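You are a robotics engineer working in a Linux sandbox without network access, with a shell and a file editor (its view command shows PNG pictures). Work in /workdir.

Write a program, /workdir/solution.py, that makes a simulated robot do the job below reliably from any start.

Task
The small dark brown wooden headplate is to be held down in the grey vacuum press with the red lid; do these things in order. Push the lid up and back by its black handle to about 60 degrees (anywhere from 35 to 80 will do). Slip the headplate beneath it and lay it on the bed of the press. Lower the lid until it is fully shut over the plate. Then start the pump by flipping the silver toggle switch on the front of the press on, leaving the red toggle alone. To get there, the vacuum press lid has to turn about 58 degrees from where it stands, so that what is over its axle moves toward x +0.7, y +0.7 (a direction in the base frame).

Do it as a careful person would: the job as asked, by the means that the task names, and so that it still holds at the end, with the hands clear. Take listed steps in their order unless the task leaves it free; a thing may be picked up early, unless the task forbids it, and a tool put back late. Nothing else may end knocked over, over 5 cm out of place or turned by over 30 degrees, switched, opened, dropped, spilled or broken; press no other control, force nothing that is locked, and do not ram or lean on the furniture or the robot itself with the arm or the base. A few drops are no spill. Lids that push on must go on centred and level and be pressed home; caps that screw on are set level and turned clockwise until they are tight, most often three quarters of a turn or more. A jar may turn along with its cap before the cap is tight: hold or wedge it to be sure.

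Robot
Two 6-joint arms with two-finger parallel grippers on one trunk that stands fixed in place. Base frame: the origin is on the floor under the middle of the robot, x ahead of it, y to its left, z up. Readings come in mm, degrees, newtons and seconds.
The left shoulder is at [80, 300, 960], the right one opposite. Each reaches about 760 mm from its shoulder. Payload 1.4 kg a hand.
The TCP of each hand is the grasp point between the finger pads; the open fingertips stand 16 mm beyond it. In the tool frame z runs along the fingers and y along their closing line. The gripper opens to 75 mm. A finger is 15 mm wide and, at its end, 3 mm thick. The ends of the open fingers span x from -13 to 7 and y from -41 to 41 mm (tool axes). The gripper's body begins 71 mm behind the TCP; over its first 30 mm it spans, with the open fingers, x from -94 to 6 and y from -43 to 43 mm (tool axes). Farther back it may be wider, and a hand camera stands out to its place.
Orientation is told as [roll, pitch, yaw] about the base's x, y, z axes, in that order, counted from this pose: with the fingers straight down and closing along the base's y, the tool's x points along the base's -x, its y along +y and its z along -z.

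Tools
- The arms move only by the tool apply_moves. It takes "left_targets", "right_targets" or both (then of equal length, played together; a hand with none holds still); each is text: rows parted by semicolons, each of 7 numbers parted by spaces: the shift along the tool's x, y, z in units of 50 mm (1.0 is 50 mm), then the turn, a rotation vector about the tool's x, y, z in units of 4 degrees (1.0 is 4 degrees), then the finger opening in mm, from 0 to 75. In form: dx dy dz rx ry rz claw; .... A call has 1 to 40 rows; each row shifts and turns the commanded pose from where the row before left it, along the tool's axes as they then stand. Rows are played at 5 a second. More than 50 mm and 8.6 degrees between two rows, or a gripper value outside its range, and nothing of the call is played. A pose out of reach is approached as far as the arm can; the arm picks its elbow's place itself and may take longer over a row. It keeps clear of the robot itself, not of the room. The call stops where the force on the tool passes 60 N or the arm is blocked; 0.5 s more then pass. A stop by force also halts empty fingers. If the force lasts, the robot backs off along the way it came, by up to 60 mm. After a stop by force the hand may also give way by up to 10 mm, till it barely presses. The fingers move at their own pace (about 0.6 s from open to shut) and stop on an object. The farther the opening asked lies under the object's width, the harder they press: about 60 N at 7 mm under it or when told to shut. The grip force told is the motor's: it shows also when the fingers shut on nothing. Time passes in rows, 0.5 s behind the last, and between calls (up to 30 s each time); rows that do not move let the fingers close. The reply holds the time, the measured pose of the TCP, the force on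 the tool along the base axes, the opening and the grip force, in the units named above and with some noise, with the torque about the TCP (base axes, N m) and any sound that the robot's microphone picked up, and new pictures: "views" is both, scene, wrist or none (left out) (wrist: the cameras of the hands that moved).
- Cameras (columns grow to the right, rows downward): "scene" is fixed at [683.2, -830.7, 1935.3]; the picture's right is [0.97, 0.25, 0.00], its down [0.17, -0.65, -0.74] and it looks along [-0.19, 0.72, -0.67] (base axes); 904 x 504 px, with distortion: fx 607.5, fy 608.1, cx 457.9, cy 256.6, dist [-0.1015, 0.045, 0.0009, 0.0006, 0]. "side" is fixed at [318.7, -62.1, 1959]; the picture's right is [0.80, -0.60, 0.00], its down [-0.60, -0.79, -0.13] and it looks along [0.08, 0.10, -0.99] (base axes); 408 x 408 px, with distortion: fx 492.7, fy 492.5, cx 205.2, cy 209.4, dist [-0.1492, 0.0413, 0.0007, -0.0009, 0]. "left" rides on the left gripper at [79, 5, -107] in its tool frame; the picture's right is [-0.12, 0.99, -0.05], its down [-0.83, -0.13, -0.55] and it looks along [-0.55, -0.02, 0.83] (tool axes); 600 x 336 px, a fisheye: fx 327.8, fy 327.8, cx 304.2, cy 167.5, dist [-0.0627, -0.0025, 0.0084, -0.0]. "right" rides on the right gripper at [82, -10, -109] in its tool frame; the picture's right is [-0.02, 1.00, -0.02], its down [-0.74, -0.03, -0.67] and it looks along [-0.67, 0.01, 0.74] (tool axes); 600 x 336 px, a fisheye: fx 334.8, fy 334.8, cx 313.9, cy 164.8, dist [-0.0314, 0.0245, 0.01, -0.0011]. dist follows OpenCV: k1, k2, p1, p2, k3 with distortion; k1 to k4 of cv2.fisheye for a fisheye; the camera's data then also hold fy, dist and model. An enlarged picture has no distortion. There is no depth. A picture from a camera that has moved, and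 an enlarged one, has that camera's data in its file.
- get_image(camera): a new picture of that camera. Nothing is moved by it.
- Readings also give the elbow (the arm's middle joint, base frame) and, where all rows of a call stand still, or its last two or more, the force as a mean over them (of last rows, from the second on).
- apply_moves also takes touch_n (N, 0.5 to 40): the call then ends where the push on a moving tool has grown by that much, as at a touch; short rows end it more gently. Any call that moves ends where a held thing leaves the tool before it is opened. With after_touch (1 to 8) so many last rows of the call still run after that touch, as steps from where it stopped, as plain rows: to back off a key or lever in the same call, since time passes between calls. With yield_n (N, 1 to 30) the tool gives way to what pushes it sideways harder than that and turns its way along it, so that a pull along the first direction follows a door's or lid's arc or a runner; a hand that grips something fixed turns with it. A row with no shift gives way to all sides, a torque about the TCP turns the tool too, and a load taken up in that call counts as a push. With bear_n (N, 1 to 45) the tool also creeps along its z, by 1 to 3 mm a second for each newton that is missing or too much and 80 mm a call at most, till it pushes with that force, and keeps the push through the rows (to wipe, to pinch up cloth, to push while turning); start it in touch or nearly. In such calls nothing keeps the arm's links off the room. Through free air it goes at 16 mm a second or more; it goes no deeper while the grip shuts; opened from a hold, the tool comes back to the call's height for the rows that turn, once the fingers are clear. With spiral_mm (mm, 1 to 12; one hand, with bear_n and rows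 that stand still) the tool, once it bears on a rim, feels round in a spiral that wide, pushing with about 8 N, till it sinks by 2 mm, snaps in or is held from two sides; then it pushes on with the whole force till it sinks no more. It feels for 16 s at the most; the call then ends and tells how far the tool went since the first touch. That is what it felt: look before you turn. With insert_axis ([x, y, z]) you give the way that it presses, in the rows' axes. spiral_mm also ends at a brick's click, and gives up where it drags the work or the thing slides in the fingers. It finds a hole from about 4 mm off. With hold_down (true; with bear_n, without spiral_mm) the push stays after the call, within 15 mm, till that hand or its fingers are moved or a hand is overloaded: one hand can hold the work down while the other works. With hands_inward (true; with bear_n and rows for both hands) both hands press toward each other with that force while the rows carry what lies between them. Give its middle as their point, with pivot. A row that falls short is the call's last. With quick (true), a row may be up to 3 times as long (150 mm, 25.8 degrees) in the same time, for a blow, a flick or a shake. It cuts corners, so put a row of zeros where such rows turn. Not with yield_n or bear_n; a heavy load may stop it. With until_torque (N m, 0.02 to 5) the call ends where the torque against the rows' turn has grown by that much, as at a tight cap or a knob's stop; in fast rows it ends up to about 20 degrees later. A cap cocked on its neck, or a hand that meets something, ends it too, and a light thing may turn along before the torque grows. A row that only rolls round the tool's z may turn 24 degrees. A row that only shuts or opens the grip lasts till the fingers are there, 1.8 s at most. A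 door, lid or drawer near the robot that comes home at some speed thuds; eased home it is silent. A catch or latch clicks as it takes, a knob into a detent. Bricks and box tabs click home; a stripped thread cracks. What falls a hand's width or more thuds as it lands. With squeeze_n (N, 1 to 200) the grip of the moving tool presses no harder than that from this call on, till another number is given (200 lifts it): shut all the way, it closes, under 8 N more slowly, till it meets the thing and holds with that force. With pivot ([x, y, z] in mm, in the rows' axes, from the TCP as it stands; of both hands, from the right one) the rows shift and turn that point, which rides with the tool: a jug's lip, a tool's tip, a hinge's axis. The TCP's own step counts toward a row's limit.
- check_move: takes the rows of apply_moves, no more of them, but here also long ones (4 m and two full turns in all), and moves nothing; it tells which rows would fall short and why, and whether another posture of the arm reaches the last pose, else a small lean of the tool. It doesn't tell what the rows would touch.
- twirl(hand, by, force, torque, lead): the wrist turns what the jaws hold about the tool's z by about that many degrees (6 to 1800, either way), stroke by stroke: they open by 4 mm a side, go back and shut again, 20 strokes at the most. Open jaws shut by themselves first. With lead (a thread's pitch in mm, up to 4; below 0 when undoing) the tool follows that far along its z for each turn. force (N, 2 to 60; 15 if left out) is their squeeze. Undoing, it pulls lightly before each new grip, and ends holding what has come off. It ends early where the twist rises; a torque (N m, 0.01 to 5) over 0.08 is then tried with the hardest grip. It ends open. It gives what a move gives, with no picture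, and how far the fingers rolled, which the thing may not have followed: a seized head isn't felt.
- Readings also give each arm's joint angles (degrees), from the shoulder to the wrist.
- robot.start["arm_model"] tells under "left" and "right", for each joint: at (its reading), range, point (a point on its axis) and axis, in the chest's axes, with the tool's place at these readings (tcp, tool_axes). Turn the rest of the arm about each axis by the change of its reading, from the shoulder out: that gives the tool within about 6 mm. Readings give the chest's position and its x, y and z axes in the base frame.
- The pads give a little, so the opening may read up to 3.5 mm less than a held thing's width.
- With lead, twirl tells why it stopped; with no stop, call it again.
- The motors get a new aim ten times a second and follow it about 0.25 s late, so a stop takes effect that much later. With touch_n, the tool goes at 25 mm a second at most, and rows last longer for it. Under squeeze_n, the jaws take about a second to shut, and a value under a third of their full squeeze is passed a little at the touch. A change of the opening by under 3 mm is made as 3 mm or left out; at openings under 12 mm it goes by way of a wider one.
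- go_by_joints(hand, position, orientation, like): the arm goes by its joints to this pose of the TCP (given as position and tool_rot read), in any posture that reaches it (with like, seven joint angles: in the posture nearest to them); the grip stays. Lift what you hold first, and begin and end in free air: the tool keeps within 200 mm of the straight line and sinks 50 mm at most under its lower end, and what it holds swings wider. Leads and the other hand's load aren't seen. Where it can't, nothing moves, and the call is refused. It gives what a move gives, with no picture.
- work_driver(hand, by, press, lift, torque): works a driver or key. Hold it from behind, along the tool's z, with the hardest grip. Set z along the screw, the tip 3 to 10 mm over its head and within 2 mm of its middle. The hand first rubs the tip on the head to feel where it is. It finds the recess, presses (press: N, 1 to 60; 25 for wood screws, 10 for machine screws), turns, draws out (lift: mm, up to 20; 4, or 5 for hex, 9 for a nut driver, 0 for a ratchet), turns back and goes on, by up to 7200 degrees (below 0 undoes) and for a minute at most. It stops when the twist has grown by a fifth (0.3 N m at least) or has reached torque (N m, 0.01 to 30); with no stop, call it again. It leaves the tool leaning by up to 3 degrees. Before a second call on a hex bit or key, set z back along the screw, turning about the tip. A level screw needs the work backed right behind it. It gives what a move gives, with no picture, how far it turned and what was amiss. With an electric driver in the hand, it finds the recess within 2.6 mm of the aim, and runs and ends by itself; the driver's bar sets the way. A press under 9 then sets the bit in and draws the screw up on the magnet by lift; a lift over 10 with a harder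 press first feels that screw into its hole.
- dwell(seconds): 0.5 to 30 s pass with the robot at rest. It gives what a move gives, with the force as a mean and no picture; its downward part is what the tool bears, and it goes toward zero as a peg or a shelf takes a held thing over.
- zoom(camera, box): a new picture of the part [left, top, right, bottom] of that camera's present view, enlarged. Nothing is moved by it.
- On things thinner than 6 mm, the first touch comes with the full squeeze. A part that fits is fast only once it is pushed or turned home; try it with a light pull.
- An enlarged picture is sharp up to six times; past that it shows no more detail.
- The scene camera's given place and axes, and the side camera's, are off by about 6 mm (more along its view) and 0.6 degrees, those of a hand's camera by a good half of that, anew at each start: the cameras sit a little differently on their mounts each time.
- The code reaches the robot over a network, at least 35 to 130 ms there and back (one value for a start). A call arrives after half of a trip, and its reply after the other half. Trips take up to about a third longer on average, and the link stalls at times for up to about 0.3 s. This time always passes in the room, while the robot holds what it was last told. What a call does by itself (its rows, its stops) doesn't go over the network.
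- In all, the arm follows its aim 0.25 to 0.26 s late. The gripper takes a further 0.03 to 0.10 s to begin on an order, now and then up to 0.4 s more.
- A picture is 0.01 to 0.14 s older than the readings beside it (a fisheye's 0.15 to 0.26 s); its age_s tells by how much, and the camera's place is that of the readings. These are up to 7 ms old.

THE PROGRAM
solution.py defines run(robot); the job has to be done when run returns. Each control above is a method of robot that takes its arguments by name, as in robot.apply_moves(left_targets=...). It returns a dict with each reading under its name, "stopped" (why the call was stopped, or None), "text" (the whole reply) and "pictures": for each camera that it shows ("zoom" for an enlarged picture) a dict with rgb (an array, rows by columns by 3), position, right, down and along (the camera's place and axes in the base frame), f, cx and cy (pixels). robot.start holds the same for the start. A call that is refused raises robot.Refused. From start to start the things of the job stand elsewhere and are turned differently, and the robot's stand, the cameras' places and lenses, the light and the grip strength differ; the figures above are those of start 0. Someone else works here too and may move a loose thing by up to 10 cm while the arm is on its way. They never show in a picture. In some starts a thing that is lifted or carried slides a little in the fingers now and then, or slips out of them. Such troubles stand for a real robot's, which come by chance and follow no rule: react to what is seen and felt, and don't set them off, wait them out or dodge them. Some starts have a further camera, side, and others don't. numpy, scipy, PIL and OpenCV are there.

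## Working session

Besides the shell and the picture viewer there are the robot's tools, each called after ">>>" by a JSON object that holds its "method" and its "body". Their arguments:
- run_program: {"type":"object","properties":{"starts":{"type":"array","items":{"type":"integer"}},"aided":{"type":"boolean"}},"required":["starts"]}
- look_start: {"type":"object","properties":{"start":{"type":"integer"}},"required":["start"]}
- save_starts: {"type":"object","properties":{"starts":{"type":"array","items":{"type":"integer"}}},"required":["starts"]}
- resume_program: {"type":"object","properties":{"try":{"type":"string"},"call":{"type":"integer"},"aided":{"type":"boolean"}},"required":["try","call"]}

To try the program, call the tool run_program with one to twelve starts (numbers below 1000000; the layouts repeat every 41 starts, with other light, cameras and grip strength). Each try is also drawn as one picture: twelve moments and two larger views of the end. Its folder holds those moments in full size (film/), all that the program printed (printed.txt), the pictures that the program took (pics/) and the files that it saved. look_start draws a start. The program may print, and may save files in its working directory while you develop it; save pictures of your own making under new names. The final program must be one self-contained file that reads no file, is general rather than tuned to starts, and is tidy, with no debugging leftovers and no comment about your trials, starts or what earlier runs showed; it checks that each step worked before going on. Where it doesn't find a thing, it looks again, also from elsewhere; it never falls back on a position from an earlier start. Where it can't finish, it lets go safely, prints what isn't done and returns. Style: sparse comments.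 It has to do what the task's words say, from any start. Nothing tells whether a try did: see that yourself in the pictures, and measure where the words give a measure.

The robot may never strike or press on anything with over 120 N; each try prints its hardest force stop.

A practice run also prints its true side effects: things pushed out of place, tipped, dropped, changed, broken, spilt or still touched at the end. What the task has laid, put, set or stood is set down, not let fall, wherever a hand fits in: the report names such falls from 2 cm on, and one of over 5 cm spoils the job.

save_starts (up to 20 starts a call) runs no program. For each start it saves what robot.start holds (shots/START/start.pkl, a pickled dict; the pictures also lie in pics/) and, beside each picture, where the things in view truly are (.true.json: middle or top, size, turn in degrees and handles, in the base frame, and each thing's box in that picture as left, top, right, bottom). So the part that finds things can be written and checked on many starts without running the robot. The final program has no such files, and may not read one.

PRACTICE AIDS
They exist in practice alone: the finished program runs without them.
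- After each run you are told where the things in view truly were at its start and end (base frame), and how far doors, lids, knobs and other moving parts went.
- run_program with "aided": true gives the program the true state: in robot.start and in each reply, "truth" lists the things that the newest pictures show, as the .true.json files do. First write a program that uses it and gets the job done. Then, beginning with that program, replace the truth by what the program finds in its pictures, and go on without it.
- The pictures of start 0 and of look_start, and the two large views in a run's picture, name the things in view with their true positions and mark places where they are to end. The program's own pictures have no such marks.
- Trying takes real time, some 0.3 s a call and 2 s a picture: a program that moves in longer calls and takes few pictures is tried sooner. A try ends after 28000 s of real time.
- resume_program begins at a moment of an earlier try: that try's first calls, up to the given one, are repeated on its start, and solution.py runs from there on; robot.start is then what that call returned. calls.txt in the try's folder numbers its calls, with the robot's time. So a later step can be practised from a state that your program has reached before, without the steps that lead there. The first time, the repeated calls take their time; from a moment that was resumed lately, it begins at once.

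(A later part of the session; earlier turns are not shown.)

```bash
cd /workdir && grep -n "START_PUMP" runs/009_start12/dbg.txt; sed -n '1,200p' runs/009_start12/dbg.txt | cut -c1-190
```

```text
206:197 333.1 START_PUMP cpu 26  [lid -0.0 sw -0 pl [-12.5  -0.2   7. ] -179]
254:241 398.4 START_PUMP cpu 28  [lid -0.0 sw 0 pl [-12.5  -0.2   7. ] -179]
298:285 447.5 START_PUMP cpu 30  [lid -0.0 sw 1 pl [-12.5  -0.2   7. ] -179]
378:326 490.9 START_PUMP cpu 31  [lid -0.0 sw 0 pl [-12.5  -0.2   7. ] -179]
  1   0.0    fit 1 press 0.58 155 |p| 1.1
  1   0.0   look side lid -0.0/2.0   [lid -0.0 sw -0 pl [ -24.7  279.8 -107. ] -173]
  2   0.0    fit 2 press 0.92 496 |p| 1.3
  2   0.0   look scene lid 0.0/0.4   [lid -0.0 sw -0 pl [ -24.7  279.8 -107. ] -173]
  2   0.0 RAISE_HANDS cpu 4  [lid -0.0 sw -0 pl [ -24.7  279.8 -107. ] -173]
  4   7.7 OPEN_LID cpu 4  [lid -0.0 sw -0 pl [ -24.7  279.8 -107. ] -173]
  4   7.7  stroke HandlePinch ('right', array([ 0., 36.]), -6.0, array([197., 185., 180., 180.]), 2.2)
  5  13.7   travel left [-421.2  654.6  107.5] [  0. -30. 104.  75.  -0.   0.]  [lid -0.0 sw -0 pl [ -24.7  279.8 -107. ] -173]
  6  16.1   travel right [-216.9   46.1   78.9] [ -8.  -2.  92.  57. -10.  -4.]  [lid -0.0 sw -0 pl [ -24.7  279.8 -107. ] -173]
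  8  17.1    fit 3 hand 0.73 81 |p| 1.9
  8  17.1    fit 3 press 0.92 484 |p| 2.3
  8  17.1   look right lid -0.0/0.4 ('jump', array([ 6.6, -4.7, -6.2]), array([-0.1,  0.1,  0.1,  2.6, -1.1,  5.2]))  [lid -0.0 sw -0 pl [ -24.7  279.8 -107. ] -173]
  9  21.6   travel right [-305.6   75.7  183. ] [-23. -23.  94.  75. -33.  56.]  [lid -0.0 sw -0 pl [ -24.7  279.8 -107. ] -173]
 11  22.6    fit 4 hand 0.65 74 |p| 0.3
 11  22.6    fit 4 press 0.98 317 |p| 1.3
 11  22.6   look right lid -0.0/0.4 ('jump', array([-0.3,  0.1, -1.6]), array([-0.1,  0.1,  0. ,  2.8, -0.5,  5.4]))  [lid -0.0 sw -0 pl [ -24.7  279.8 -107. ] -173]
 11  22.6  stroke HandlePinch ('right', array([ 0, 36]), 12.0, array([17.,  5.,  0.,  0.]), 2.2)
 12  24.7   grip (24,) 23.8
 13  31.3   travel right [-144.7   12.9   82.8] [-19. -18. 139. -14. -14.  86.]  [lid -0.0 sw -0 pl [ -24.7  279.8 -107. ] -173]
 14  32.1   settle [-142.1   12.    80.9] miss [ 0.2 -1.7  0.6  0.  -0.   0.2]
 16  33.1    fit 5 press 0.92 312 |p| 1.4
 16  33.1   look right lid 0.0/0.4 ('jump', array([ 1.5, -1.1, -2.2]), array([-0.3,  0.1,  0. ,  3.3, -0.6,  5.3]))  [lid -0.0 sw -0 pl [ -24.7  279.8 -107. ] -173]
 18  35.3   settle [-121.    12.    74.5] miss [ 0.6 -1.3  0.2  0.2 -0.  -0.3]
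 20  36.4    fit 6 press 0.89 313 |p| 0.4
 20  36.4   look right lid 0.0/0.4 ('jump', array([ 0.1, -0.1, -0.3]), array([-0.3,  0.1,  0. ,  3.3, -0.6,  5.3]))  [lid -0.0 sw -0 pl [ -24.7  279.8 -107. ] -173]
 21  37.7   settle [-103.8   12.    69.3] miss [ 0.4  0.1 -0.6 -0.2  0.1 -0.1]
 22  40.0   grip (0, 25) 9.7
 23  41.9     push [0. 0. 0.] at [-103.2   10.8   70.1] off [ -2.9  -1.2 -15.3] F [-5.5  0.7 -3.9] 9.7  [lid 0.0 sw -0 pl [ -24.7  279.8 -107. ] -173]
 24  42.8     push [0.3 0.  1.1] at [-103.    11.5   71.5] off [ -3.2  -0.5 -15.6] F [-3.  -0.5 -2.8] 9.7  [lid 0.3 sw -0 pl [ -24.7  279.8 -107. ] -173]
 25  43.5     push [0.6 0.  2.2] at [-102.6   11.5   72.5] off [ -2.8  -0.5 -14.6] F [-3.5  0.6 -5.6] 9.7  [lid 0.4 sw -0 pl [ -24.7  279.8 -107. ] -173]
 26  44.3     push [0.9 0.  3.2] at [-102.3   11.8   73.7] off [ -2.9  -0.2 -15.1] F [-4.7 -0.1 -7.5] 9.7  [lid 0.6 sw -0 pl [ -24.7  279.8 -107. ] -173]
 27  45.1     push [1.2 0.  4.2] at [-102.    11.8   75.6] off [ -3.1  -0.2 -15. ] F [-6.   0.8 -8.3] 9.7  [lid 0.9 sw -0 pl [ -24.7  279.8 -107. ] -173]
 28  45.9     push [1.5 0.  5.2] at [-101.3   12.3   78.9] off [ -2.9   0.3 -13.5] F [-6.1  0.2 -8.2] 9.7  [lid 1.7 sw -0 pl [ -24.7  279.8 -107. ] -173]
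 29  46.9     push [1.9 0.  6.1] at [-99.6  12.4  85.8] off [ -2.3   0.4 -10.1] F [ -8.8   0.4 -10.3] 9.7  [lid 3.4 sw -0 pl [ -24.7  279.8 -107. ] -173]
 30  48.1     push [2.3 0.  6.8] at [-95.5  12.4 101.6] off [-0.4  0.4 -1.2] F [-6.8  1.6 -8.3] 9.7  [lid 7.5 sw -0 pl [ -24.7  279.8 -107. ] -173]
 31  49.9     push [2.8 0.  6.7] at [-88.   12.  123.2] off [1.2 0.  4.9] F [-5.3  0.8 -9.2] 9.7  [lid 13.4 sw -0 pl [ -24.7  279.8 -107. ] -173]
 32  52.0     push [3.3 0.  6.1] at [-78.   11.8 142.9] off [ 1.7 -0.2  4.9] F [-5.8 -0.6 -8.7] 9.7  [lid 18.9 sw -0 pl [ -24.7  279.8 -107. ] -173]
 33  54.4     push [3.6 0.  5.4] at [-68.   12.3 158.9] off [0.4 0.3 2.1] F [ -8.2  -0.1 -10. ] 9.7  [lid 23.7 sw -0 pl [ -24.7  279.8 -107. ] -173]
 34  56.8     push [3.9 0.  5. ] at [-58.3  12.1 171.8] off [-0.7  0.1  0.2] F [-6.9  0.3 -9.5] 9.7  [lid 27.8 sw -0 pl [ -24.7  279.8 -107. ] -173]
 35  59.4     push [4.3 0.  4.7] at [-44.5  12.  188.1] off [ 2.5 -0.   4. ] F [-5.2 -0.6 -5.9] 9.7  [lid 33.3 sw -0 pl [ -24.7  279.8 -107. ] -173]
 36  62.2     push [4.2 0.  4.1] at [-34.7  11.9 197.9] off [ 2.  -0.1  3.2] F [-8.3  0.2 -9. ] 9.7  [lid 36.7 sw -0 pl [ -24.7  279.8 -107. ] -173]
 37  63.4     push [0. 0. 0.] at [-35.1  10.  196.9] off [-0.3 -1.9 -0.9] F [ 1.2 -0.1 -2. ] 9.7  [lid 36.8 sw -0 pl [ -24.7  279.8 -107. ] -173]
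 38  64.6   grip (24,) 23.8
 41  67.0    fit 7 press 0.91 221 |p| 1.6
 41  67.0   look right lid 36.8/0.4 ('jump', array([-0.1,  2.1,  0. ]), array([-0.1,  0.1,  0.1,  3.3, -0.5,  5.3]))  [lid 36.8 sw -0 pl [ -24.7  279.8 -107. ] -173]
 42  67.0    fit 8 press 0.88 147 |p| 0.5
 42  67.0   look side lid 36.8/0.4   [lid 36.8 sw -0 pl [ -24.7  279.8 -107. ] -173]
 43  67.0    fit 9 press 0.87 422 |p| 0.5
 43  67.0   look scene lid 36.7/0.4   [lid 36.8 sw -0 pl [ -24.7  279.8 -107. ] -173]
 43  67.0 OPEN_LID cpu 7  [lid 36.8 sw -0 pl [ -24.7  279.8 -107. ] -173]
 43  67.0  stroke HandlePush ('right', array([36.7, 58. ]), 0.0, array([320., 320.,   0.,   0.]), 7.2)
 44  70.1   grip (0,) 0.0
 46  80.9   travel right [-93.9  -1.8 189.2] [-11. -13. 121. -21.  -6.   1.]  [lid 36.8 sw -0 pl [ -24.7  279.8 -107. ] -173]
 47  81.7   settle [-93.    0.  188.9] miss [-0.5  0.1 -0.7 -0.3  0.   0.3]
 49  82.8    fit 10 press 0.88 117 |p| 1.4
 49  82.8   look right lid 36.9/0.4 ('jump', array([ 0.3, -0.6, -0.7]), array([-0. ,  0.1,  0.1,  3.4, -0.3,  5.7]))  [lid 36.8 sw -0 pl [ -24.7  279.8 -107. ] -173]
 51  84.8   settle [-70.6   0.  190.7] miss [ 0.5 -0.  -0.6  0.1  0.1 -0.5]
 53  85.9    fit 11 press 0.85 104 |p| 0.4
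 53  85.9   look right lid 36.8/0.4 ('jump', array([-0.3,  0.1,  0.5]), array([-0. ,  0.1,  0.1,  3.3, -0.3,  5.7]))  [lid 36.8 sw -0 pl [ -24.7  279.8 -107. ] -173]
 57  89.5   settle [-58.9   0.  191.1] miss [ 0.3  0.4  0.6 -0.   0.2  0.1]
 59  92.3     push [ 0.  0. -0.] at [-45.2   0.2 201.3] off [-3.4  0.2 -1.4] F [-6.   1.2 -1.9] 0.0  [lid 39.5 sw -0 pl [ -24.7  279.8 -107. ] -173]
 60  94.3     push [ 2.5  0.  -0.2] at [-34.3   0.3 210.8] off [-2.6  0.3 -0.9] F [-8.2 -0.4 -3.2] 0.0  [lid 42.9 sw -0 pl [ -24.7  279.8 -107. ] -173]
 61  96.5     push [ 4.4  0.  -0.6] at [-20.    0.2 221.7] off [0.2 0.2 0.8] F [-9.8  0.6 -4.1] 0.0  [lid 47.3 sw -0 pl [ -24.7  279.8 -107. ] -173]
 62  99.3     push [ 3.9  0.  -0.8] at [ -4.8  -0.  231.6] off [ 0.5 -0.   0.5] F [-8.7 -0.1 -3.4] 0.0  [lid 51.6 sw -0 pl [ -24.7  279.8 -107. ] -173]
 63 102.7     push [ 3.3  0.  -0.9] at [  9.8   0.3 240.5] off [-0.5  0.3  0.2] F [-9.9  1.1 -5.2] 0.0  [lid 55.6 sw -0 pl [ -24.7  279.8 -107. ] -173]
 64 105.5     push [ 3.6  0.  -1.2] at [ 19.2   0.2 245.5] off [0.9 0.2 1.2] F [-9.  -0.1 -3.9] 0.0  [lid 57.9 sw -0 pl [ -24.7  279.8 -107. ] -173]
 65 106.7     push [0. 0. 0.] at [ 19.1  -0.1 247.6] off [-0.  -0.3  2.1] F [-7.6 -0.2 -6.3] 0.0  [lid 58.0 sw -0 pl [ -24.7  279.8 -107. ] -173]
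 68 109.1    fit 12 press 0.88 120 |p| 1.1
 68 109.1   look right lid 57.8/0.4 ('jump', array([-0.1,  1. ,  0.1]), array([ 0.1,  0.1,  0.1,  3.4, -0.5,  5.6]))  [lid 57.7 sw -0 pl [ -24.7  279.8 -107. ] -173]
 69 109.1    fit 13 press 0.97 212 |p| 0.9
 69 109.1   look side lid 57.5/0.4   [lid 57.7 sw -0 pl [ -24.7  279.8 -107. ] -173]
 70 109.1    fit 14 press 0.80 358 |p| 0.9
 70 109.1   look scene lid 57.8/0.4   [lid 57.7 sw -0 pl [ -24.7  279.8 -107. ] -173]
 70 109.1 OPEN_LID cpu 9  [lid 57.7 sw -0 pl [ -24.7  279.8 -107. ] -173]
 70 109.1 LOAD_PLATE cpu 9  [lid 57.7 sw -0 pl [ -24.7  279.8 -107. ] -173]
 71 117.8   travel right [-351.5   41.2   99.7] [ -0. -31. 105.  74.   0.  -0.]  [lid 57.7 sw -0 pl [ -24.7  279.8 -107. ] -173]
 72 117.8    fit 15 press 0.97 256 |p| 0.9
 72 117.8   look side lid 57.5/0.4   [lid 57.7 sw -0 pl [ -24.7  279.8 -107. ] -173]
 72 117.8    fit 15 plate 0.87 35 |p| 0.4
 72 117.8   plate True (array([ -22.9,  279.6, -107. ]), 6.9)  [lid 57.7 sw -0 pl [ -24.7  279.8 -107. ] -173]
 72 117.8  plan (2.2, 'right', array([-37.1,   0. ,  13.3]), array([ 0.6,  0. , -0.8]), None, (False,))
 73 122.0   grip (75.0,) 74.9
 75 132.6   travel right [-62.5 280.5 -45.4] [26. 36. 73. 32. 14. 18.]  [lid 57.7 sw -0 pl [  34.8  277.1 -107. ] -173]
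 79 135.8   settle [-59.7 275.2 -49.7] miss [-0.5 -0.5  2.3  0.1 -0.2  0. ]
 81 136.8    fit 16 press 0.79 53 |p| 0.7
 81 136.8   look right lid 57.5/0.4 ('jump', array([-0.5,  1.4, -0.3]), array([ 0.1,  0.1, -0.1,  3.3, -0.5,  5.6]))  [lid 57.7 sw -0 pl [  44.8  277.  -107. ] -173]
 81 136.8    fit 16 plate 0.13 7 |p| 1.8
 81 136.8 BACK_OFF cpu 12  [lid 57.7 sw -0 pl [  44.8  277.  -107. ] -173]
 81 136.8 LOAD_PLATE cpu 12  [lid 57.7 sw -0 pl [  44.8  277.  -107. ] -173]
 83 147.1   travel right [-354.7   43.   102.8] [ -1. -30. 104.  75.  -1.  -1.]  [lid 57.7 sw -0 pl [  44.8  277.  -107. ] -173]
 84 147.1    fit 17 press 0.97 258 |p| 0.2
 84 147.1   look side lid 57.5/0.4   [lid 57.7 sw -0 pl [  44.8  277.  -107. ] -173]
 84 147.1    fit 17 plate 0.89 42 |p| 0.3
 84 147.1   plate True (array([  46.2,  276.6, -107. ]), 7.1)  [lid 57.7 sw -0 pl [  44.8  277.  -107. ] -173]
 84 147.1  plan (3.2, 'right', array([-37.1,   0. ,  13.3]), array([ 0.6,  0. , -0.8]), None, (False,))
 86 162.2   travel right [  6.4 272.3 -48.2] [21. 55. 41. 45. 12. 14.]  [lid 57.7 sw -0 pl [  44.8  277.  -107. ] -173]
 89 164.6   !! the right hand is held up [ 9.3 -2.2  8.9  0.7  1.4 -0.1]
 89 164.6 BACK_OFF cpu 15  [lid 57.7 sw -0 pl [  44.8  277.  -107. ] -173]
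 89 164.6 LOAD_PLATE cpu 15  [lid 57.7 sw -0 pl [  44.8  277.  -107. ] -173]
 91 176.9   travel right [-352.9   43.    98.4] [ -1. -31. 106.  74.  -1.  -1.]  [lid 57.7 sw -0 pl [  44.8  277.  -107. ] -173]
 92 176.9    fit 18 press 0.97 256 |p| 0.2
 92 176.9   look side lid 57.4/0.4   [lid 57.7 sw -0 pl [  44.8  277.  -107. ] -173]
 92 176.9    fit 18 plate 0.91 43 |p| 0.3
 92 176.9    fit 18 plate 0.94 44 |p| 0.0
 92 176.9   plate True (array([  46.1,  276.6, -107. ]), 7.1)  [lid 57.7 sw -0 pl [  44.8  277.  -107. ] -173]
 92 176.9  plan (3.2, 'right', array([-37.1,   0. ,  13.3]), array([ 0.6,  0. , -0.8]), None, (False,))
 94 192.5   travel right [  2.6 272.8 -52. ] [22. 54. 42. 45. 12. 15.]  [lid 57.7 sw -0 pl [  44.8  277.  -107. ] -173]
 95 193.3   settle [  9.3 272.  -49.7] miss [ 0.5  0.1 -0.  -0.  -0.  -0.1]
 97 194.4    fit 19 press 0.72 50 |p| 0.9
 97 194.4   look right lid 57.4/0.4 ('jump', array([ 0.4, -1.2, -0.4]), array([ 0. ,  0.1, -0.1,  3.4, -0.4,  5.6]))  [lid 57.7 sw -0 pl [  44.8  277.  -107. ] -173]
 97 194.4    fit 19 plate 0.77 41 |p| 0.5
 97 194.4   plate None (array([  47.2,  278.2, -107. ]), 6.9)  [lid 57.7 sw -0 pl [  44.8  277.  -107. ] -173]
 98 195.8   settle [ 10.3 273.8 -71.7] miss [ 0.  -2.3  0.1  0.2  0.3 -0.1]
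100 196.8    fit 20 press 0.82 43 |p| 1.0
100 196.8   look right lid 57.4/0.4 ('jump', array([-0.2,  0.9,  0.1]), array([ 0.1,  0.2, -0.1,  3.5, -0.2,  5.6]))  [lid 57.7 sw -0 pl [  44.8  277.  -107. ] -173]
100 196.8    fit 20 plate 0.83 69 |p| 0.6
100 196.8   plate None (array([  46.1,  277.9, -107. ]), 6.5)  [lid 57.7 sw -0 pl [  44.8  277.  -107. ] -173]
103 199.8   settle [  9.2 273.8 -79.7] miss [-0.5 -0.6  1.1  0.4 -0.1  0. ]
107 203.1   settle [  9.2 273.8 -93.7] miss [ 1.1  0.   1.  -0.1  0.   0.1]
108 205.0   grip (0, 40) 59.8
111 207.4    fit 21 plate 0.57 37 |p| 0.6
111 207.4   load [-0.9 -0.1  1.2 -0.  -0.1  0.3] [ 44.1 277.  -49.3]  [lid 57.7 sw -0 pl [ 44.1 273.9 -50. ] -172]
112 215.3   travel right [-51.    5.1  53.2] [-8. 26. 65. 51. -1. -2.]  [lid 57.7 sw -0 pl [-15.1   6.6  43. ] -179]
114 216.4    fit 22 plate 0.68 46 |p| 1.6
114 216.4   load [ 0.1 -0.   4.3 -0.  -3.8  0. ] [-14.7   4.6  46. ]  [lid 57.7 sw -0 pl [-15.1   6.6  43. ] -179]
115 218.6   travel right [-48.3  -5.4  64.9] [-9. 29. 58. 56. -1. -3.]  [lid 57.7 sw -0 pl [-11.8  -8.2  54. ] -180]
117 219.7    fit 23 plate 0.89 57 |p| 1.2
117 219.7   load [-0.5  0.1 -3.1  0.   3.1 -0.1] [-12.6  -6.2  53.6]  [lid 57.7 sw -0 pl [-11.8  -8.2  54. ] -180]
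118 220.7   settle [-48.    0.4  59.8] miss [-0.8  0.  -0.4  0.  -0.2 -0.2]
121 223.4   settle [-48.    0.4  25.8] miss [ 1.1  0.9  1.8 -0.3  0.4  0.1]
123 225.4     push [-0. -0. -2.] at [-48.6   1.1  18.7] off [-0.6  0.6  5.9] F [ 4.  -0.4  3. ] 59.8  [lid 57.7 sw -0 pl [-11.5  -0.1   9. ] -179]
124 226.4     push [0. 0. 0.] at [-49.2   0.3  19.3] off [-0.6 -0.7  0.6] F [ 0.2  0.2 -0.7] 59.8  [lid 57.7 sw -0 pl [-12.5  -0.2   9. ] -179]
125 227.6   grip (75.0,) 74.5
126 229.0 LOAD_PLATE cpu 19  [lid 57.7 sw -0 pl [-12.5  -0.2   7. ] -179]
127 235.8   travel right [-350.8   45.3   99. ] [ -0. -29. 104.  75.  -1.   0.]  [lid 57.7 sw -0 pl [-12.5  -0.2   7. ] -179]
128 235.8    fit 24 press 0.97 257 |p| 0.1
128 235.8   look side lid 57.4/0.4   [lid 57.7 sw -0 pl [-12.5  -0.2   7. ] -179]
128 235.8    fit 24 plate 1.00 23 |p| 0.7
128 235.8    fit 24 plate 1.00 23 |p| 0.2
128 235.8   plate True (array([-11.5,   0.5,   7. ]), 1.0)  [lid 57.7 sw -0 pl [-12.5  -0.2   7. ] -179]
128 235.8 SHUT_LID cpu 21  [lid 57.7 sw -0 pl [-12.5  -0.2   7. ] -179]
128 235.8  stroke EdgePress ('right', array([57.4, 24. ]), -135.0, array([308., 350.,   0.,   0.]), 8.6)
129 240.2   grip (0,) 0.0
131 250.5   travel right [   5.3 -132.1  272.3] [-27.  24.  50.  22. -22.  -3.]  [lid 57.7 sw -0 pl [-12.5  -0.2   7. ] -179]
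132 251.3   settle [   7. -135.  273.] miss [-1.2  0.1  0.1 -0.2 -0.3 -0.2]
134 252.3    fit 25 press 0.86 61 |p| 0.3
134 252.3   look right lid 57.5/0.4 ('jump', array([-0.2, -1.2,  0.2]), array([ 0.1,  0.2, -0.2,  3.4, -0.3,  5.6]))  [lid 57.7 sw -0 pl [-12.5  -0.2   7. ] -179]
137 255.2   settle [   5.5 -135.   256.6] miss [ 1.3 -0.6  0.5  0.2  0.2  0.1]
139 256.2    fit 26 press 0.83 111 |p| 1.3
139 256.2   look right lid 57.7/0.4 ('jump', array([ 1. , -0.7, -1. ]), array([ 0. ,  0.3, -0.1,  3.4, -0.2,  5.6]))  [lid 57.7 sw -0 pl [-12.5  -0.2   7. ] -179]
144 260.5   settle [   5.4 -135.   248.1] miss [-3.9  1.1 -1.3 -0.1 -0.5 -0.2]
146 262.8     push [-0.  0. -0.] at [  -3.7 -137.4  237. ] off [ 4.9 -2.4  2.4] F [ 3.2 -2.   3. ] 0.0  [lid 55.0 sw -0 pl [-12.5  -0.2   7. ] -179]
147 264.0     push [-0.1  0.  -0.6] at [ -13.5 -137.8  229.4] off [ 3.8 -2.8  1.3] F [ 3.  -0.8  3.7] 0.0  [lid 52.1 sw -0 pl [-12.5  -0.2   7. ] -179]
148 265.2     push [-0.1  0.  -1. ] at [ -24.8 -137.2  219.4] off [ 2.4 -2.2 -0.7] F [ 3.2 -1.6  5.1] 0.0  [lid 48.5 sw -0 pl [-12.5  -0.2   7. ] -179]
149 266.6     push [-0.2  0.  -1.1] at [ -37.8 -137.2  207.3] off [ 1.3 -2.2 -1.7] F [ 2.3 -0.5  4. ] 0.0  [lid 44.2 sw -0 pl [-12.5  -0.2   7. ] -179]
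150 268.0     push [-0.2  0.  -1.1] at [ -47.7 -134.9  174. ] off [  2.6   0.1 -23.1] F [ 3.5 -1.1  1.3] 0.0  [lid 34.6 sw -0 pl [-12.5  -0.2   7. ] -179]
151 269.8     push [ 0.  -0.   0.2] at [ -67.  -134.6  163.3] off [ 3.3  0.4 -7.9] F [ 3.9 -0.5  2.2] 0.0  [lid 4.6 sw -0 pl [-12.5  -0.2   7. ] -179]
152 271.2    TEXT ['heard: thud']
152 271.2     push [ 0.1 -0.   0.6] at [ -79.3 -134.9  148.3] off [ 2.4  0.1 -4.2] F [ 4.3 -1.1  2.8] 0.0  [lid -0.0 sw -0 pl [-12.5  -0.2   7. ] -179]
153 272.4     push [ 0.2 -0.   0.7] at [ -85.7 -134.6  135.3] off [ 3.3  0.4 -2.5] F [ 5.5 -3.4  3.5] 0.0  [lid -0.0 sw -0 pl [-12.5  -0.2   7. ] -179]
154 273.1     push [0. 0. 0.] at [ -86.1 -134.4  132.9] off [-0.4  0.2 -2.4] F [0.9 0.1 1.2] 0.0  [lid -0.0 sw -0 pl [-12.5  -0.2   7. ] -179]
157 275.4    fit 27 press 0.19 26 |p| 2.8
157 275.4    fit 27 press 0.20 11 |p| 2.6
157 275.4   look right lid 23.8/2.0 ('jump', array([ 0.1,  0.1, -0. ]), array([ 0. ,  0.3, -0.1,  3.4, -0.2,  5.6]))  [lid -0.0 sw -0 pl [-12.5  -0.2   7. ] -179]
158 275.4    fit 28 press 0.67 162 |p| 4.5
158 275.4   look side lid 15.0/0.8   [lid -0.0 sw -0 pl [-12.5  -0.2   7. ] -179]
159 275.4    fit 29 press 0.58 309 |p| 0.2
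159 275.4   look scene lid 15.0/0.8   [lid -0.0 sw -0 pl [-12.5  -0.2   7. ] -179]
159 275.4 SHUT_LID cpu 23  [lid -0.0 sw -0 pl [-12.5  -0.2   7. ] -179]
159 275.4  stroke HandlePinch ('right', array([15.,  0.]), -12.0, array([221., 245., 180., 180.]), 1.1)
160 278.2   grip (24,) 24.1
161 286.3   travel right [-105.   -13.   165.2] [ -4.  15.  58.  72.   1. -90.]  [lid -0.0 sw -0 pl [-12.5  -0.2   7. ] -179]
162 287.1   settle [-106.6  -12.   161.1] miss [ 0.4  0.3  0.1 -0.3 -0.1 -0. ]
164 288.1    fit 30 press 0.60 200 |p| 3.2
164 288.1   look right lid 15.0/0.8 ('jump', array([-2.3,  0.3,  2.1]), array([ 0. ,  0.1, -0.3,  2.9, -0.5,  5.7]))  [lid -0.0 sw -0 pl [-12.5  -0.2   7. ] -179]
169 292.8   settle [-94.3 -12.  142.8] miss [-0.3 -0.2  1.9 -0.3 -0.1 -0.2]
171 293.9    fit 31 press 0.63 211 |p| 3.5
171 293.9   look right lid 15.0/0.8 ('jump', array([-0.1,  0.1, -0.7]), array([ 0.1,  0. , -0.3,  2.8, -0.7,  5.6]))  [lid -0.0 sw -0 pl [-12.5  -0.2   7. ] -179]
174 296.8   settle [-84.3 -12.  127.9] miss [-0.2 -0.5 -1.4  0.2 -0.1 -0.1]
175 298.8   grip (0, 25) 0.0
175 298.8 BACK_OFF cpu 24  [lid -0.0 sw -0 pl [-12.5  -0.2   7. ] -179]
176 299.6     push [0. 0. 0.] at [-84.5 -13.9 128.3] off [-0.3 -0.8 -0. ] F [-0.7 -0.2 -0.8] 0.0  [lid -0.0 sw -0 pl [-12.5  -0.2   7. ] -179]
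177 301.0 SHUT_LID cpu 24  [lid -0.0 sw -0 pl [-12.5  -0.2   7. ] -179]
177 301.0  stroke HandlePinch ('right', array([15.,  0.]), 6.0, array([41., 65.,  0.,  0.]), 1.1)
178 302.4   grip (24,) 24.1
179 310.6   travel right [-110.     4.9  172.9] [-15.  17.  53.  75.  -6.  81.]  [lid -0.0 sw -0 pl [-12.5  -0.2   7. ] -179]
180 311.6   settle [-106.6    6.   161.1] miss [ 0.9 -1.1  0.9  0.4  0.2 -0.2]
182 312.7    fit 32 press 0.54 166 |p| 1.9
182 312.7    fit 32 press 0.97 300 |p| 6.0
182 312.7   look right lid 0.2/0.4 ('jump', array([ 2.6, -1. ,  2. ]), array([ 0.1,  0.2, -0.1,  3.1, -0.3,  5.6]))  [lid -0.0 sw -0 pl [-12.5  -0.2   7. ] -179]
184 316.2   settle [-116.4    6.    83.3] miss [ 0.4 -0.7  0.6  0.3  0.1  0.2]
186 317.2    fit 33 press 0.91 284 |p| 2.0
186 317.2   look right lid 0.1/0.4 ('jump', array([ 0.5,  2.2, -2.7]), array([ 0.2,  0.2,  0.1,  3.2, -0.3,  5.4]))  [lid -0.0 sw -0 pl [-12.5  -0.2   7. ] -179]
188 319.4   settle [-102.9    6.    71. ] miss [ 0.4 -0.1 -0.6 -0.1  0.1  0.2]
189 321.7   grip (0, 25) 9.7
190 328.3     push [-1.1  0.  -5.9] at [-102.7    6.4   68.4] off [-1.   0.4 -3.2] F [-0.3 -1.1  5.2] 9.7  [lid -0.0 sw -0 pl [-12.5  -0.2   7. ] -179]
191 329.5     push [0. 0. 0.] at [-102.1    6.7   69.9] off [0.6 0.2 1.5] F [-9.4  1.5  0.8] 9.7  [lid -0.0 sw -0 pl [-12.5  -0.2   7. ] -179]
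192 330.6   grip (24,) 23.8
195 333.1    fit 34 press 0.95 250 |p| 0.9
195 333.1   look right lid 0.1/0.4 ('jump', array([ 0.6, -0.1,  0.6]), array([ 0.2,  0.1,  0.2,  3. , -0.4,  5.5]))  [lid -0.0 sw -0 pl [-12.5  -0.2   7. ] -179]
```

```bash
cd /workdir && sed -n '206,300p' runs/009_start12/dbg.txt | sed 's/pl \[.*//' | cut -c1-170; sed -n '146,156p' runs/009_start12/calls.txt | cut -c1-400
```

```text
197 333.1 START_PUMP cpu 26  [lid -0.0 sw -0 
197 333.1  stroke LeverPinch ('right', array([-25.,  25.]), 21.0, array([ 90.,  90., 306., 258.]), 5.1)
198 335.6   grip (28,) 27.7
200 352.4   travel right [-199.9  127.6  -55.8] [ 23.  -3. 164. -59.  27.   5.]  [lid -0.0 sw -0 
201 353.1   settle [-198.2  130.   -61.7] miss [ 1.2 -2.2  0.4  0.3  0.  -0.3]
203 354.2    fit 37 press 0.87 305 |p| 1.6
203 354.2   look right lid -0.1/0.4 ('jump', array([ 3.2, -0.5, -2.2]), array([ 0. , -0.1,  0.2,  3.5, -0.6,  5.4]))  [lid -0.0 sw -0 
204 355.7   settle [-176.6  130.   -65.9] miss [-0.1  1.1 -0.7  0.   0.2 -0.3]
206 356.8    fit 38 press 0.84 280 |p| 1.2
206 356.8   look right lid -0.1/0.4 ('jump', array([-0.2,  0.7, -0.1]), array([ 0.1, -0.1,  0.1,  3.5, -0.6,  5.4]))  [lid -0.0 sw -0 
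207 358.2   settle [-158.9  130.   -69.3] miss [ 0.7  0.1 -0.6 -0.1  0.   0.2]
208 360.4   grip (0, 20) 9.4
209 361.6     push [-0.  0.  0.] at [-158.8  131.1  -68.2] off [ 1.9  1.1 -4.9] F [ 5.9  2.3 -6.8] 9.4  [lid -0.0 sw 0 
210 362.5     push [-0.1  0.   0.8] at [-158.7  131.8  -67.7] off [ 2.   1.8 -5.2] F [ 5.9  1.  -3.8] 9.4  [lid -0.0 sw 1 
211 363.3     push [-0.1  0.   1.6] at [-158.6  131.7  -67.1] off [ 2.2  1.7 -5. ] F [  6.8   1.3 -10.8] 9.4  [lid -0.0 sw 1 
212 364.1     push [-0.1  0.   2.4] at [-158.4  131.4  -66.6] off [ 2.4  1.4 -5.2] F [ 6.8  1.5 -9.8] 9.4  [lid -0.0 sw 1 
213 364.8     push [-0.1  0.   3.2] at [-158.5  131.5  -66.2] off [ 2.3  1.5 -5.1] F [  7.6   2.1 -10.1] 9.4  [lid -0.0 sw 1 
214 365.6     push [-0.1  0.   4. ] at [-158.4  131.5  -65.8] off [ 2.4  1.5 -5.1] F [  7.9   1.8 -13.9] 9.4  [lid -0.0 sw 1 
215 366.4     push [0.  0.  4.8] at [-158.2  130.9  -65.6] off [ 2.6  0.9 -5.3] F [ 7.   0.7 -8.9] 9.4  [lid -0.0 sw 1 
216 367.2     push [0.1 0.  5.6] at [-158.1  131.2  -65.2] off [ 2.7  1.2 -5.2] F [  6.1   1.4 -10.2] 9.4  [lid -0.0 sw 1 
217 368.0     push [0.2 0.  6.4] at [-158.1  131.8  -64.6] off [ 2.7  1.8 -4.8] F [  6.9   0.7 -16.3] 9.4  [lid -0.0 sw 1 
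218 368.8     push [0.4 0.  7.2] at [-157.5  131.4  -64.3] off [ 3.3  1.4 -5.2] F [  6.6   1.2 -15.3] 9.4  [lid -0.0 sw 1 
219 369.5     push [0.6 0.  8. ] at [-157.8  131.7  -63.9] off [ 3.   1.7 -5.1] F [  8.8   1.8 -15.7] 9.4  [lid -0.0 sw 2 
220 370.3     push [0.8 0.  8.8] at [-157.5  131.8  -63.5] off [ 3.2  1.8 -5.1] F [  6.2   2.  -16.6] 9.4  [lid -0.0 sw 2 
221 371.1     push [1.1 0.  9.6] at [-157.5  131.8  -62.9] off [ 3.2  1.8 -5. ] F [  8.2   1.6 -17.6] 9.4  [lid -0.0 sw 2 
222 371.9     push [ 1.5  0.  10.3] at [-157.2  131.8  -62.3] off [ 3.4  1.8 -5.2] F [  6.3   2.  -18.1] 9.4  [lid -0.0 sw 2 
223 372.7     push [ 1.9  0.  11.1] at [-157.2  132.   -62. ] off [ 3.3  2.  -5.3] F [  5.7  -0.7 -16.4] 9.4  [lid -0.0 sw 2 
224 373.5     push [ 2.2  0.  11.8] at [-157.1  131.8  -61.7] off [ 3.4  1.8 -5.2] F [  4.5   0.2 -19.6] 9.4  [lid -0.0 sw 2 
225 374.4     push [ 2.6  0.  12.6] at [-156.7  132.   -60.8] off [ 3.7  2.  -4.7] F [  6.8   1.7 -24.3] 9.4  [lid -0.0 sw 3 
226 375.2     push [ 3.4  0.  12.8] at [-156.5  130.6  -60.8] off [ 3.6  0.6 -5.9] F [  7.8   2.  -20.5] 9.4  [lid -0.0 sw 3 
227 375.9     push [ 3.6  0.  13.6] at [-156.5  131.3  -60.4] off [ 3.6  1.3 -5.5] F [  8.4   2.4 -24.1] 9.4  [lid -0.0 sw 3 
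228 376.7     push [ 4.1  0.  14.3] at [-156.3  131.1  -59.8] off [ 3.7  1.1 -5.4] F [  6.7   2.  -22.9] 9.4  [lid -0.0 sw 3 
229 377.5     push [ 4.9  0.  14.9] at [-156.   130.7  -59.5] off [ 3.8  0.7 -5.7] F [  4.6   2.  -22.6] 9.4  [lid -0.0 sw 4 
230 378.3     push [ 5.4  0.  15.5] at [-156.   130.3  -57.6] off [ 3.6  0.3 -4.3] F [  2.7   1.3 -25.2] 9.4  [lid -0.0 sw 7 
231 379.3     push [ 7.7  0.  16.8] at [-155.8  130.1  -55.7] off [ 3.1  0.1 -4.4] F [ -4.3  -0.2 -21.5] 9.4  [lid -0.0 sw 10 
232 381.9     push [0. 0. 0.] at [-159.8  130.1  -64.2] off [-4.  -0.  -8.5] F [-3.6  0.3  2.2] 9.4  [lid -0.0 sw 10 
233 383.1   grip (28,) 28.4
235 385.8   grip (75.0,) 74.9
236 390.2   travel right [-244.   140.   -37.9] [ 13. -27. 151.   1.   5.  49.]  [lid -0.0 sw 0 
238 391.3    fit 39 press 0.86 195 |p| 0.6
238 391.3   look right lid -0.1/0.4 ('jump', array([ 0.1,  0.1, -0.1]), array([ 0.1, -0.1,  0.1,  3.5, -0.5,  5.2]))  [lid -0.0 sw 0 
238 391.3    fit 39 lever 0.23 3 |p| 0.1
238 391.3    fit 39 lever 0.20 2 |p| 0.0
239 397.3   travel right [-214.5  193.7  -29. ] [ 38.  -2. 125.  31.  51. 105.]  [lid -0.0 sw 0 
241 398.4    fit 40 press 0.86 316 |p| 1.2
241 398.4   look right lid -0.0/0.4 ('jump', array([ 0.6, -1.4,  0.1]), array([ 0.1, -0.2,  0.2,  3.6, -0.5,  5.3]))  [lid -0.0 sw 0 
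241 398.4    fit 40 lever 0.56 9 |p| 0.1
241 398.4    fit 40 lever 0.13 2 |p| 0.1
241 398.4 START_PUMP cpu 28  [lid -0.0 sw 0 
241 398.4  stroke LeverPinch ('right', array([-25.,  25.]), 21.0, array([ 90.,  90., 312., 258.]), 5.2)
242 403.5   grip (28,) 27.0
243 410.7   travel right [-196.5  132.1  -54.4] [ 23. -10. 158. -39.  27.   9.]  [lid -0.0 sw 0 
244 411.5   settle [-196.9  130.   -56.8] miss [ 0.1 -0.1  0.9 -0.1 -0.2  0. ]
246 412.6    fit 41 press 0.76 380 |p| 1.2
246 412.6   look right lid -0.1/0.4 ('jump', array([-0.8,  0.9, -0.1]), array([ 0.2, -0.3,  0.2,  3.6, -0.5,  5.3]))  [lid -0.0 sw 0 
248 414.8   settle [-175.9  130.   -63.3] miss [-0.9  0.   0.4 -0.  -0.2 -0.1]
250 415.9    fit 42 press 0.72 344 |p| 0.5
250 415.9   look right lid -0.1/0.4 ('jump', array([-0.1, -0. , -0.3]), array([ 0.2, -0.2,  0.2,  3.6, -0.5,  5.3]))  [lid -0.0 sw 0 
255 420.5   settle [-158.7  130.   -68.5] miss [-0.3 -0.1  0.7 -0.1 -0.  -0.1]
256 422.7   grip (0, 20) 9.4
257 423.7     push [-0.  0.  0.] at [-158.7  132.   -67.5] off [ 1.7  2.  -4.3] F [12.   1.8 -4.7] 9.4  [lid -0.0 sw 0 
258 424.5     push [-0.1  0.   0.8] at [-158.6  132.   -67. ] off [ 2.1  2.  -5.2] F [10.8  2.6 -5.4] 9.4  [lid -0.0 sw 0 
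259 425.2     push [-0.1  0.   1.7] at [-158.4  131.9  -66.7] off [ 2.3  1.9 -5.3] F [11.3  2.4 -8.3] 9.4  [lid -0.0 sw 1 
260 426.0     push [-0.2  0.   2.6] at [-158.4  132.1  -66.2] off [ 2.3  2.1 -5.1] F [11.8  0.7 -7.5] 9.4  [lid -0.0 sw 1 
261 426.8     push [-0.1  0.   3.4] at [-158.4  132.3  -65.5] off [ 2.3  2.3 -4.8] F [12.4  2.9 -7.8] 9.4  [lid -0.0 sw 1 
262 427.6     push [-0.   0.   4.2] at [-158.1  132.1  -65.2] off [ 2.6  2.1 -5.1] F [11.3  2.2 -8.5] 9.4  [lid -0.0 sw 1 
263 428.4     push [0. 0. 5.] at [-158.4  132.   -64.9] off [ 2.4  2.  -5.1] F [ 9.6  1.4 -6. ] 9.4  [lid -0.0 sw 2 
264 429.2     push [0.2 0.  5.8] at [-157.9  131.6  -64.3] off [ 2.8  1.6 -4.9] F [ 10.7   1.5 -12.4] 9.4  [lid -0.0 sw 2 
265 430.0     push [0.3 0.  6.6] at [-157.8  131.7  -64. ] off [ 2.9  1.7 -5.1] F [ 11.1   3.2 -13.5] 9.4  [lid -0.0 sw 2 
266 430.8     push [0.5 0.  7.4] at [-157.5  131.9  -63.8] off [ 3.2  1.9 -5.1] F [ 10.5   2.2 -14.1] 9.4  [lid -0.0 sw 2 
267 431.5     push [0.6 0.  8.2] at [-157.3  131.9  -63.3] off [ 3.4  1.9 -4.8] F [ 10.6   2.3 -14.2] 9.4  [lid -0.0 sw 2 
268 432.3     push [0.8 0.  9. ] at [-157.3  131.8  -62.6] off [ 3.4  1.8 -4.6] F [ 11.2   2.8 -16.7] 9.4  [lid -0.0 sw 2 
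269 433.1     push [1.4 0.  9.7] at [-157.2  131.8  -62.2] off [ 3.3  1.8 -5.1] F [ 10.6   1.1 -14.8] 9.4  [lid -0.0 sw 2 
270 433.9     push [ 1.7  0.  10.5] at [-156.9  132.   -61.9] off [ 3.6  2.  -5.3] F [  8.8   1.3 -12.8] 9.4  [lid -0.0 sw 2 
271 434.7     push [ 1.9  0.  11.3] at [-156.7  131.8  -61.6] off [ 3.7  1.8 -5.1] F [  8.9   2.5 -14.2] 9.4  [lid -0.0 sw 2 
272 435.4     push [ 2.3  0.  12. ] at [-156.6  131.5  -61.1] off [ 3.8  1.5 -5.1] F [  9.4   3.  -17.8] 9.4  [lid -0.0 sw 2 
273 436.2     push [ 2.9  0.  12.7] at [-156.4  131.8  -60.6] off [ 3.8  1.8 -5.2] F [  9.2   2.1 -19.4] 9.4  [lid -0.0 sw 2 
274 437.0     push [ 3.5  0.  13.4] at [-156.1  132.1  -60.4] off [ 3.9  2.1 -5.7] F [  6.2   1.3 -15.6] 9.4  [lid -0.0 sw 2 
275 437.8     push [ 3.9  0.  14.1] at [-155.9  131.6  -60.2] off [ 4.1  1.6 -5.7] F [  6.2   2.4 -13.5] 9.4  [lid -0.0 sw 2 
276 438.6     push [ 4.3  0.  14.8] at [-155.8  131.5  -60. ] off [ 4.1  1.5 -5.7] F [  4.7   0.9 -17.2] 9.4  [lid -0.0 sw 3 
277 439.4     push [ 4.7  0.  15.5] at [-155.4  130.3  -59.4] off [ 4.5  0.3 -5.4] F [  5.2   3.  -15.8] 9.4  [lid -0.0 sw 3 
278 440.2     push [ 5.5  0.  16.1] at [-155.1  130.8  -59. ] off [ 4.5  0.8 -5.6] F [  6.6   3.3 -20. ] 9.4  [lid -0.0 sw 3 
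279 441.0     push [ 6.3  0.  16.7] at [-154.9  130.6  -58.5] off [ 4.5  0.6 -5.8] F [  6.5   2.8 -20.3] 9.4  [lid -0.0 sw 3 
280 441.7     push [ 7.1  0.  17.2] at [-154.9  130.5  -58.1] off [ 4.3  0.5 -6. ] F [  5.5   3.5 -18.5] 9.4  [lid -0.0 sw 3 
281 442.5     push [ 7.8  0.  17.8] at [-154.8  130.8  -57.7] off [ 4.2  0.8 -6. ] F [  2.6   1.  -18.2] 9.4  [lid -0.0 sw 3 
282 444.1    TEXT ['stops so far: 1', 'stopped in row 2 (right hand): the arm was blocked (hand on something outside); the commanded pose is now the measured one']
282 444.1 BACK_OFF cpu 30  [lid -0.0 sw 2 
283 444.9    TEXT ['stops so far: 1']
283 444.9     push [0. 0. 0.] at [-158.5  131.6  -66.6] off [ 0.1 -0.4 -0.1] F [3.  0.8 2. ] 9.4  [lid -0.0 sw 2 
284 446.1    TEXT ['stops so far: 1']
284 446.1   grip (23.4,) 23.4
285 447.5    TEXT ['stops so far: 1']
285 447.5 START_PUMP cpu 30  [lid -0.0 sw 1 
285 447.5  stroke LeverPinch ('right', array([-25.,  25.]), 21.0, array([ 90.,  90., 306., 258.]), 5.2)
286 448.7    TEXT ['stops so far: 1']
146 262.8 s apply_moves
147 264.0 s apply_moves
148 265.2 s apply_moves
149 266.6 s apply_moves
150 268.0 s apply_moves
151 269.8 s apply_moves
152 271.2 s apply_moves
153 272.4 s apply_moves
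154 273.1 s apply_moves
155 274.3 s apply_moves
156 275.4 s dwell
```

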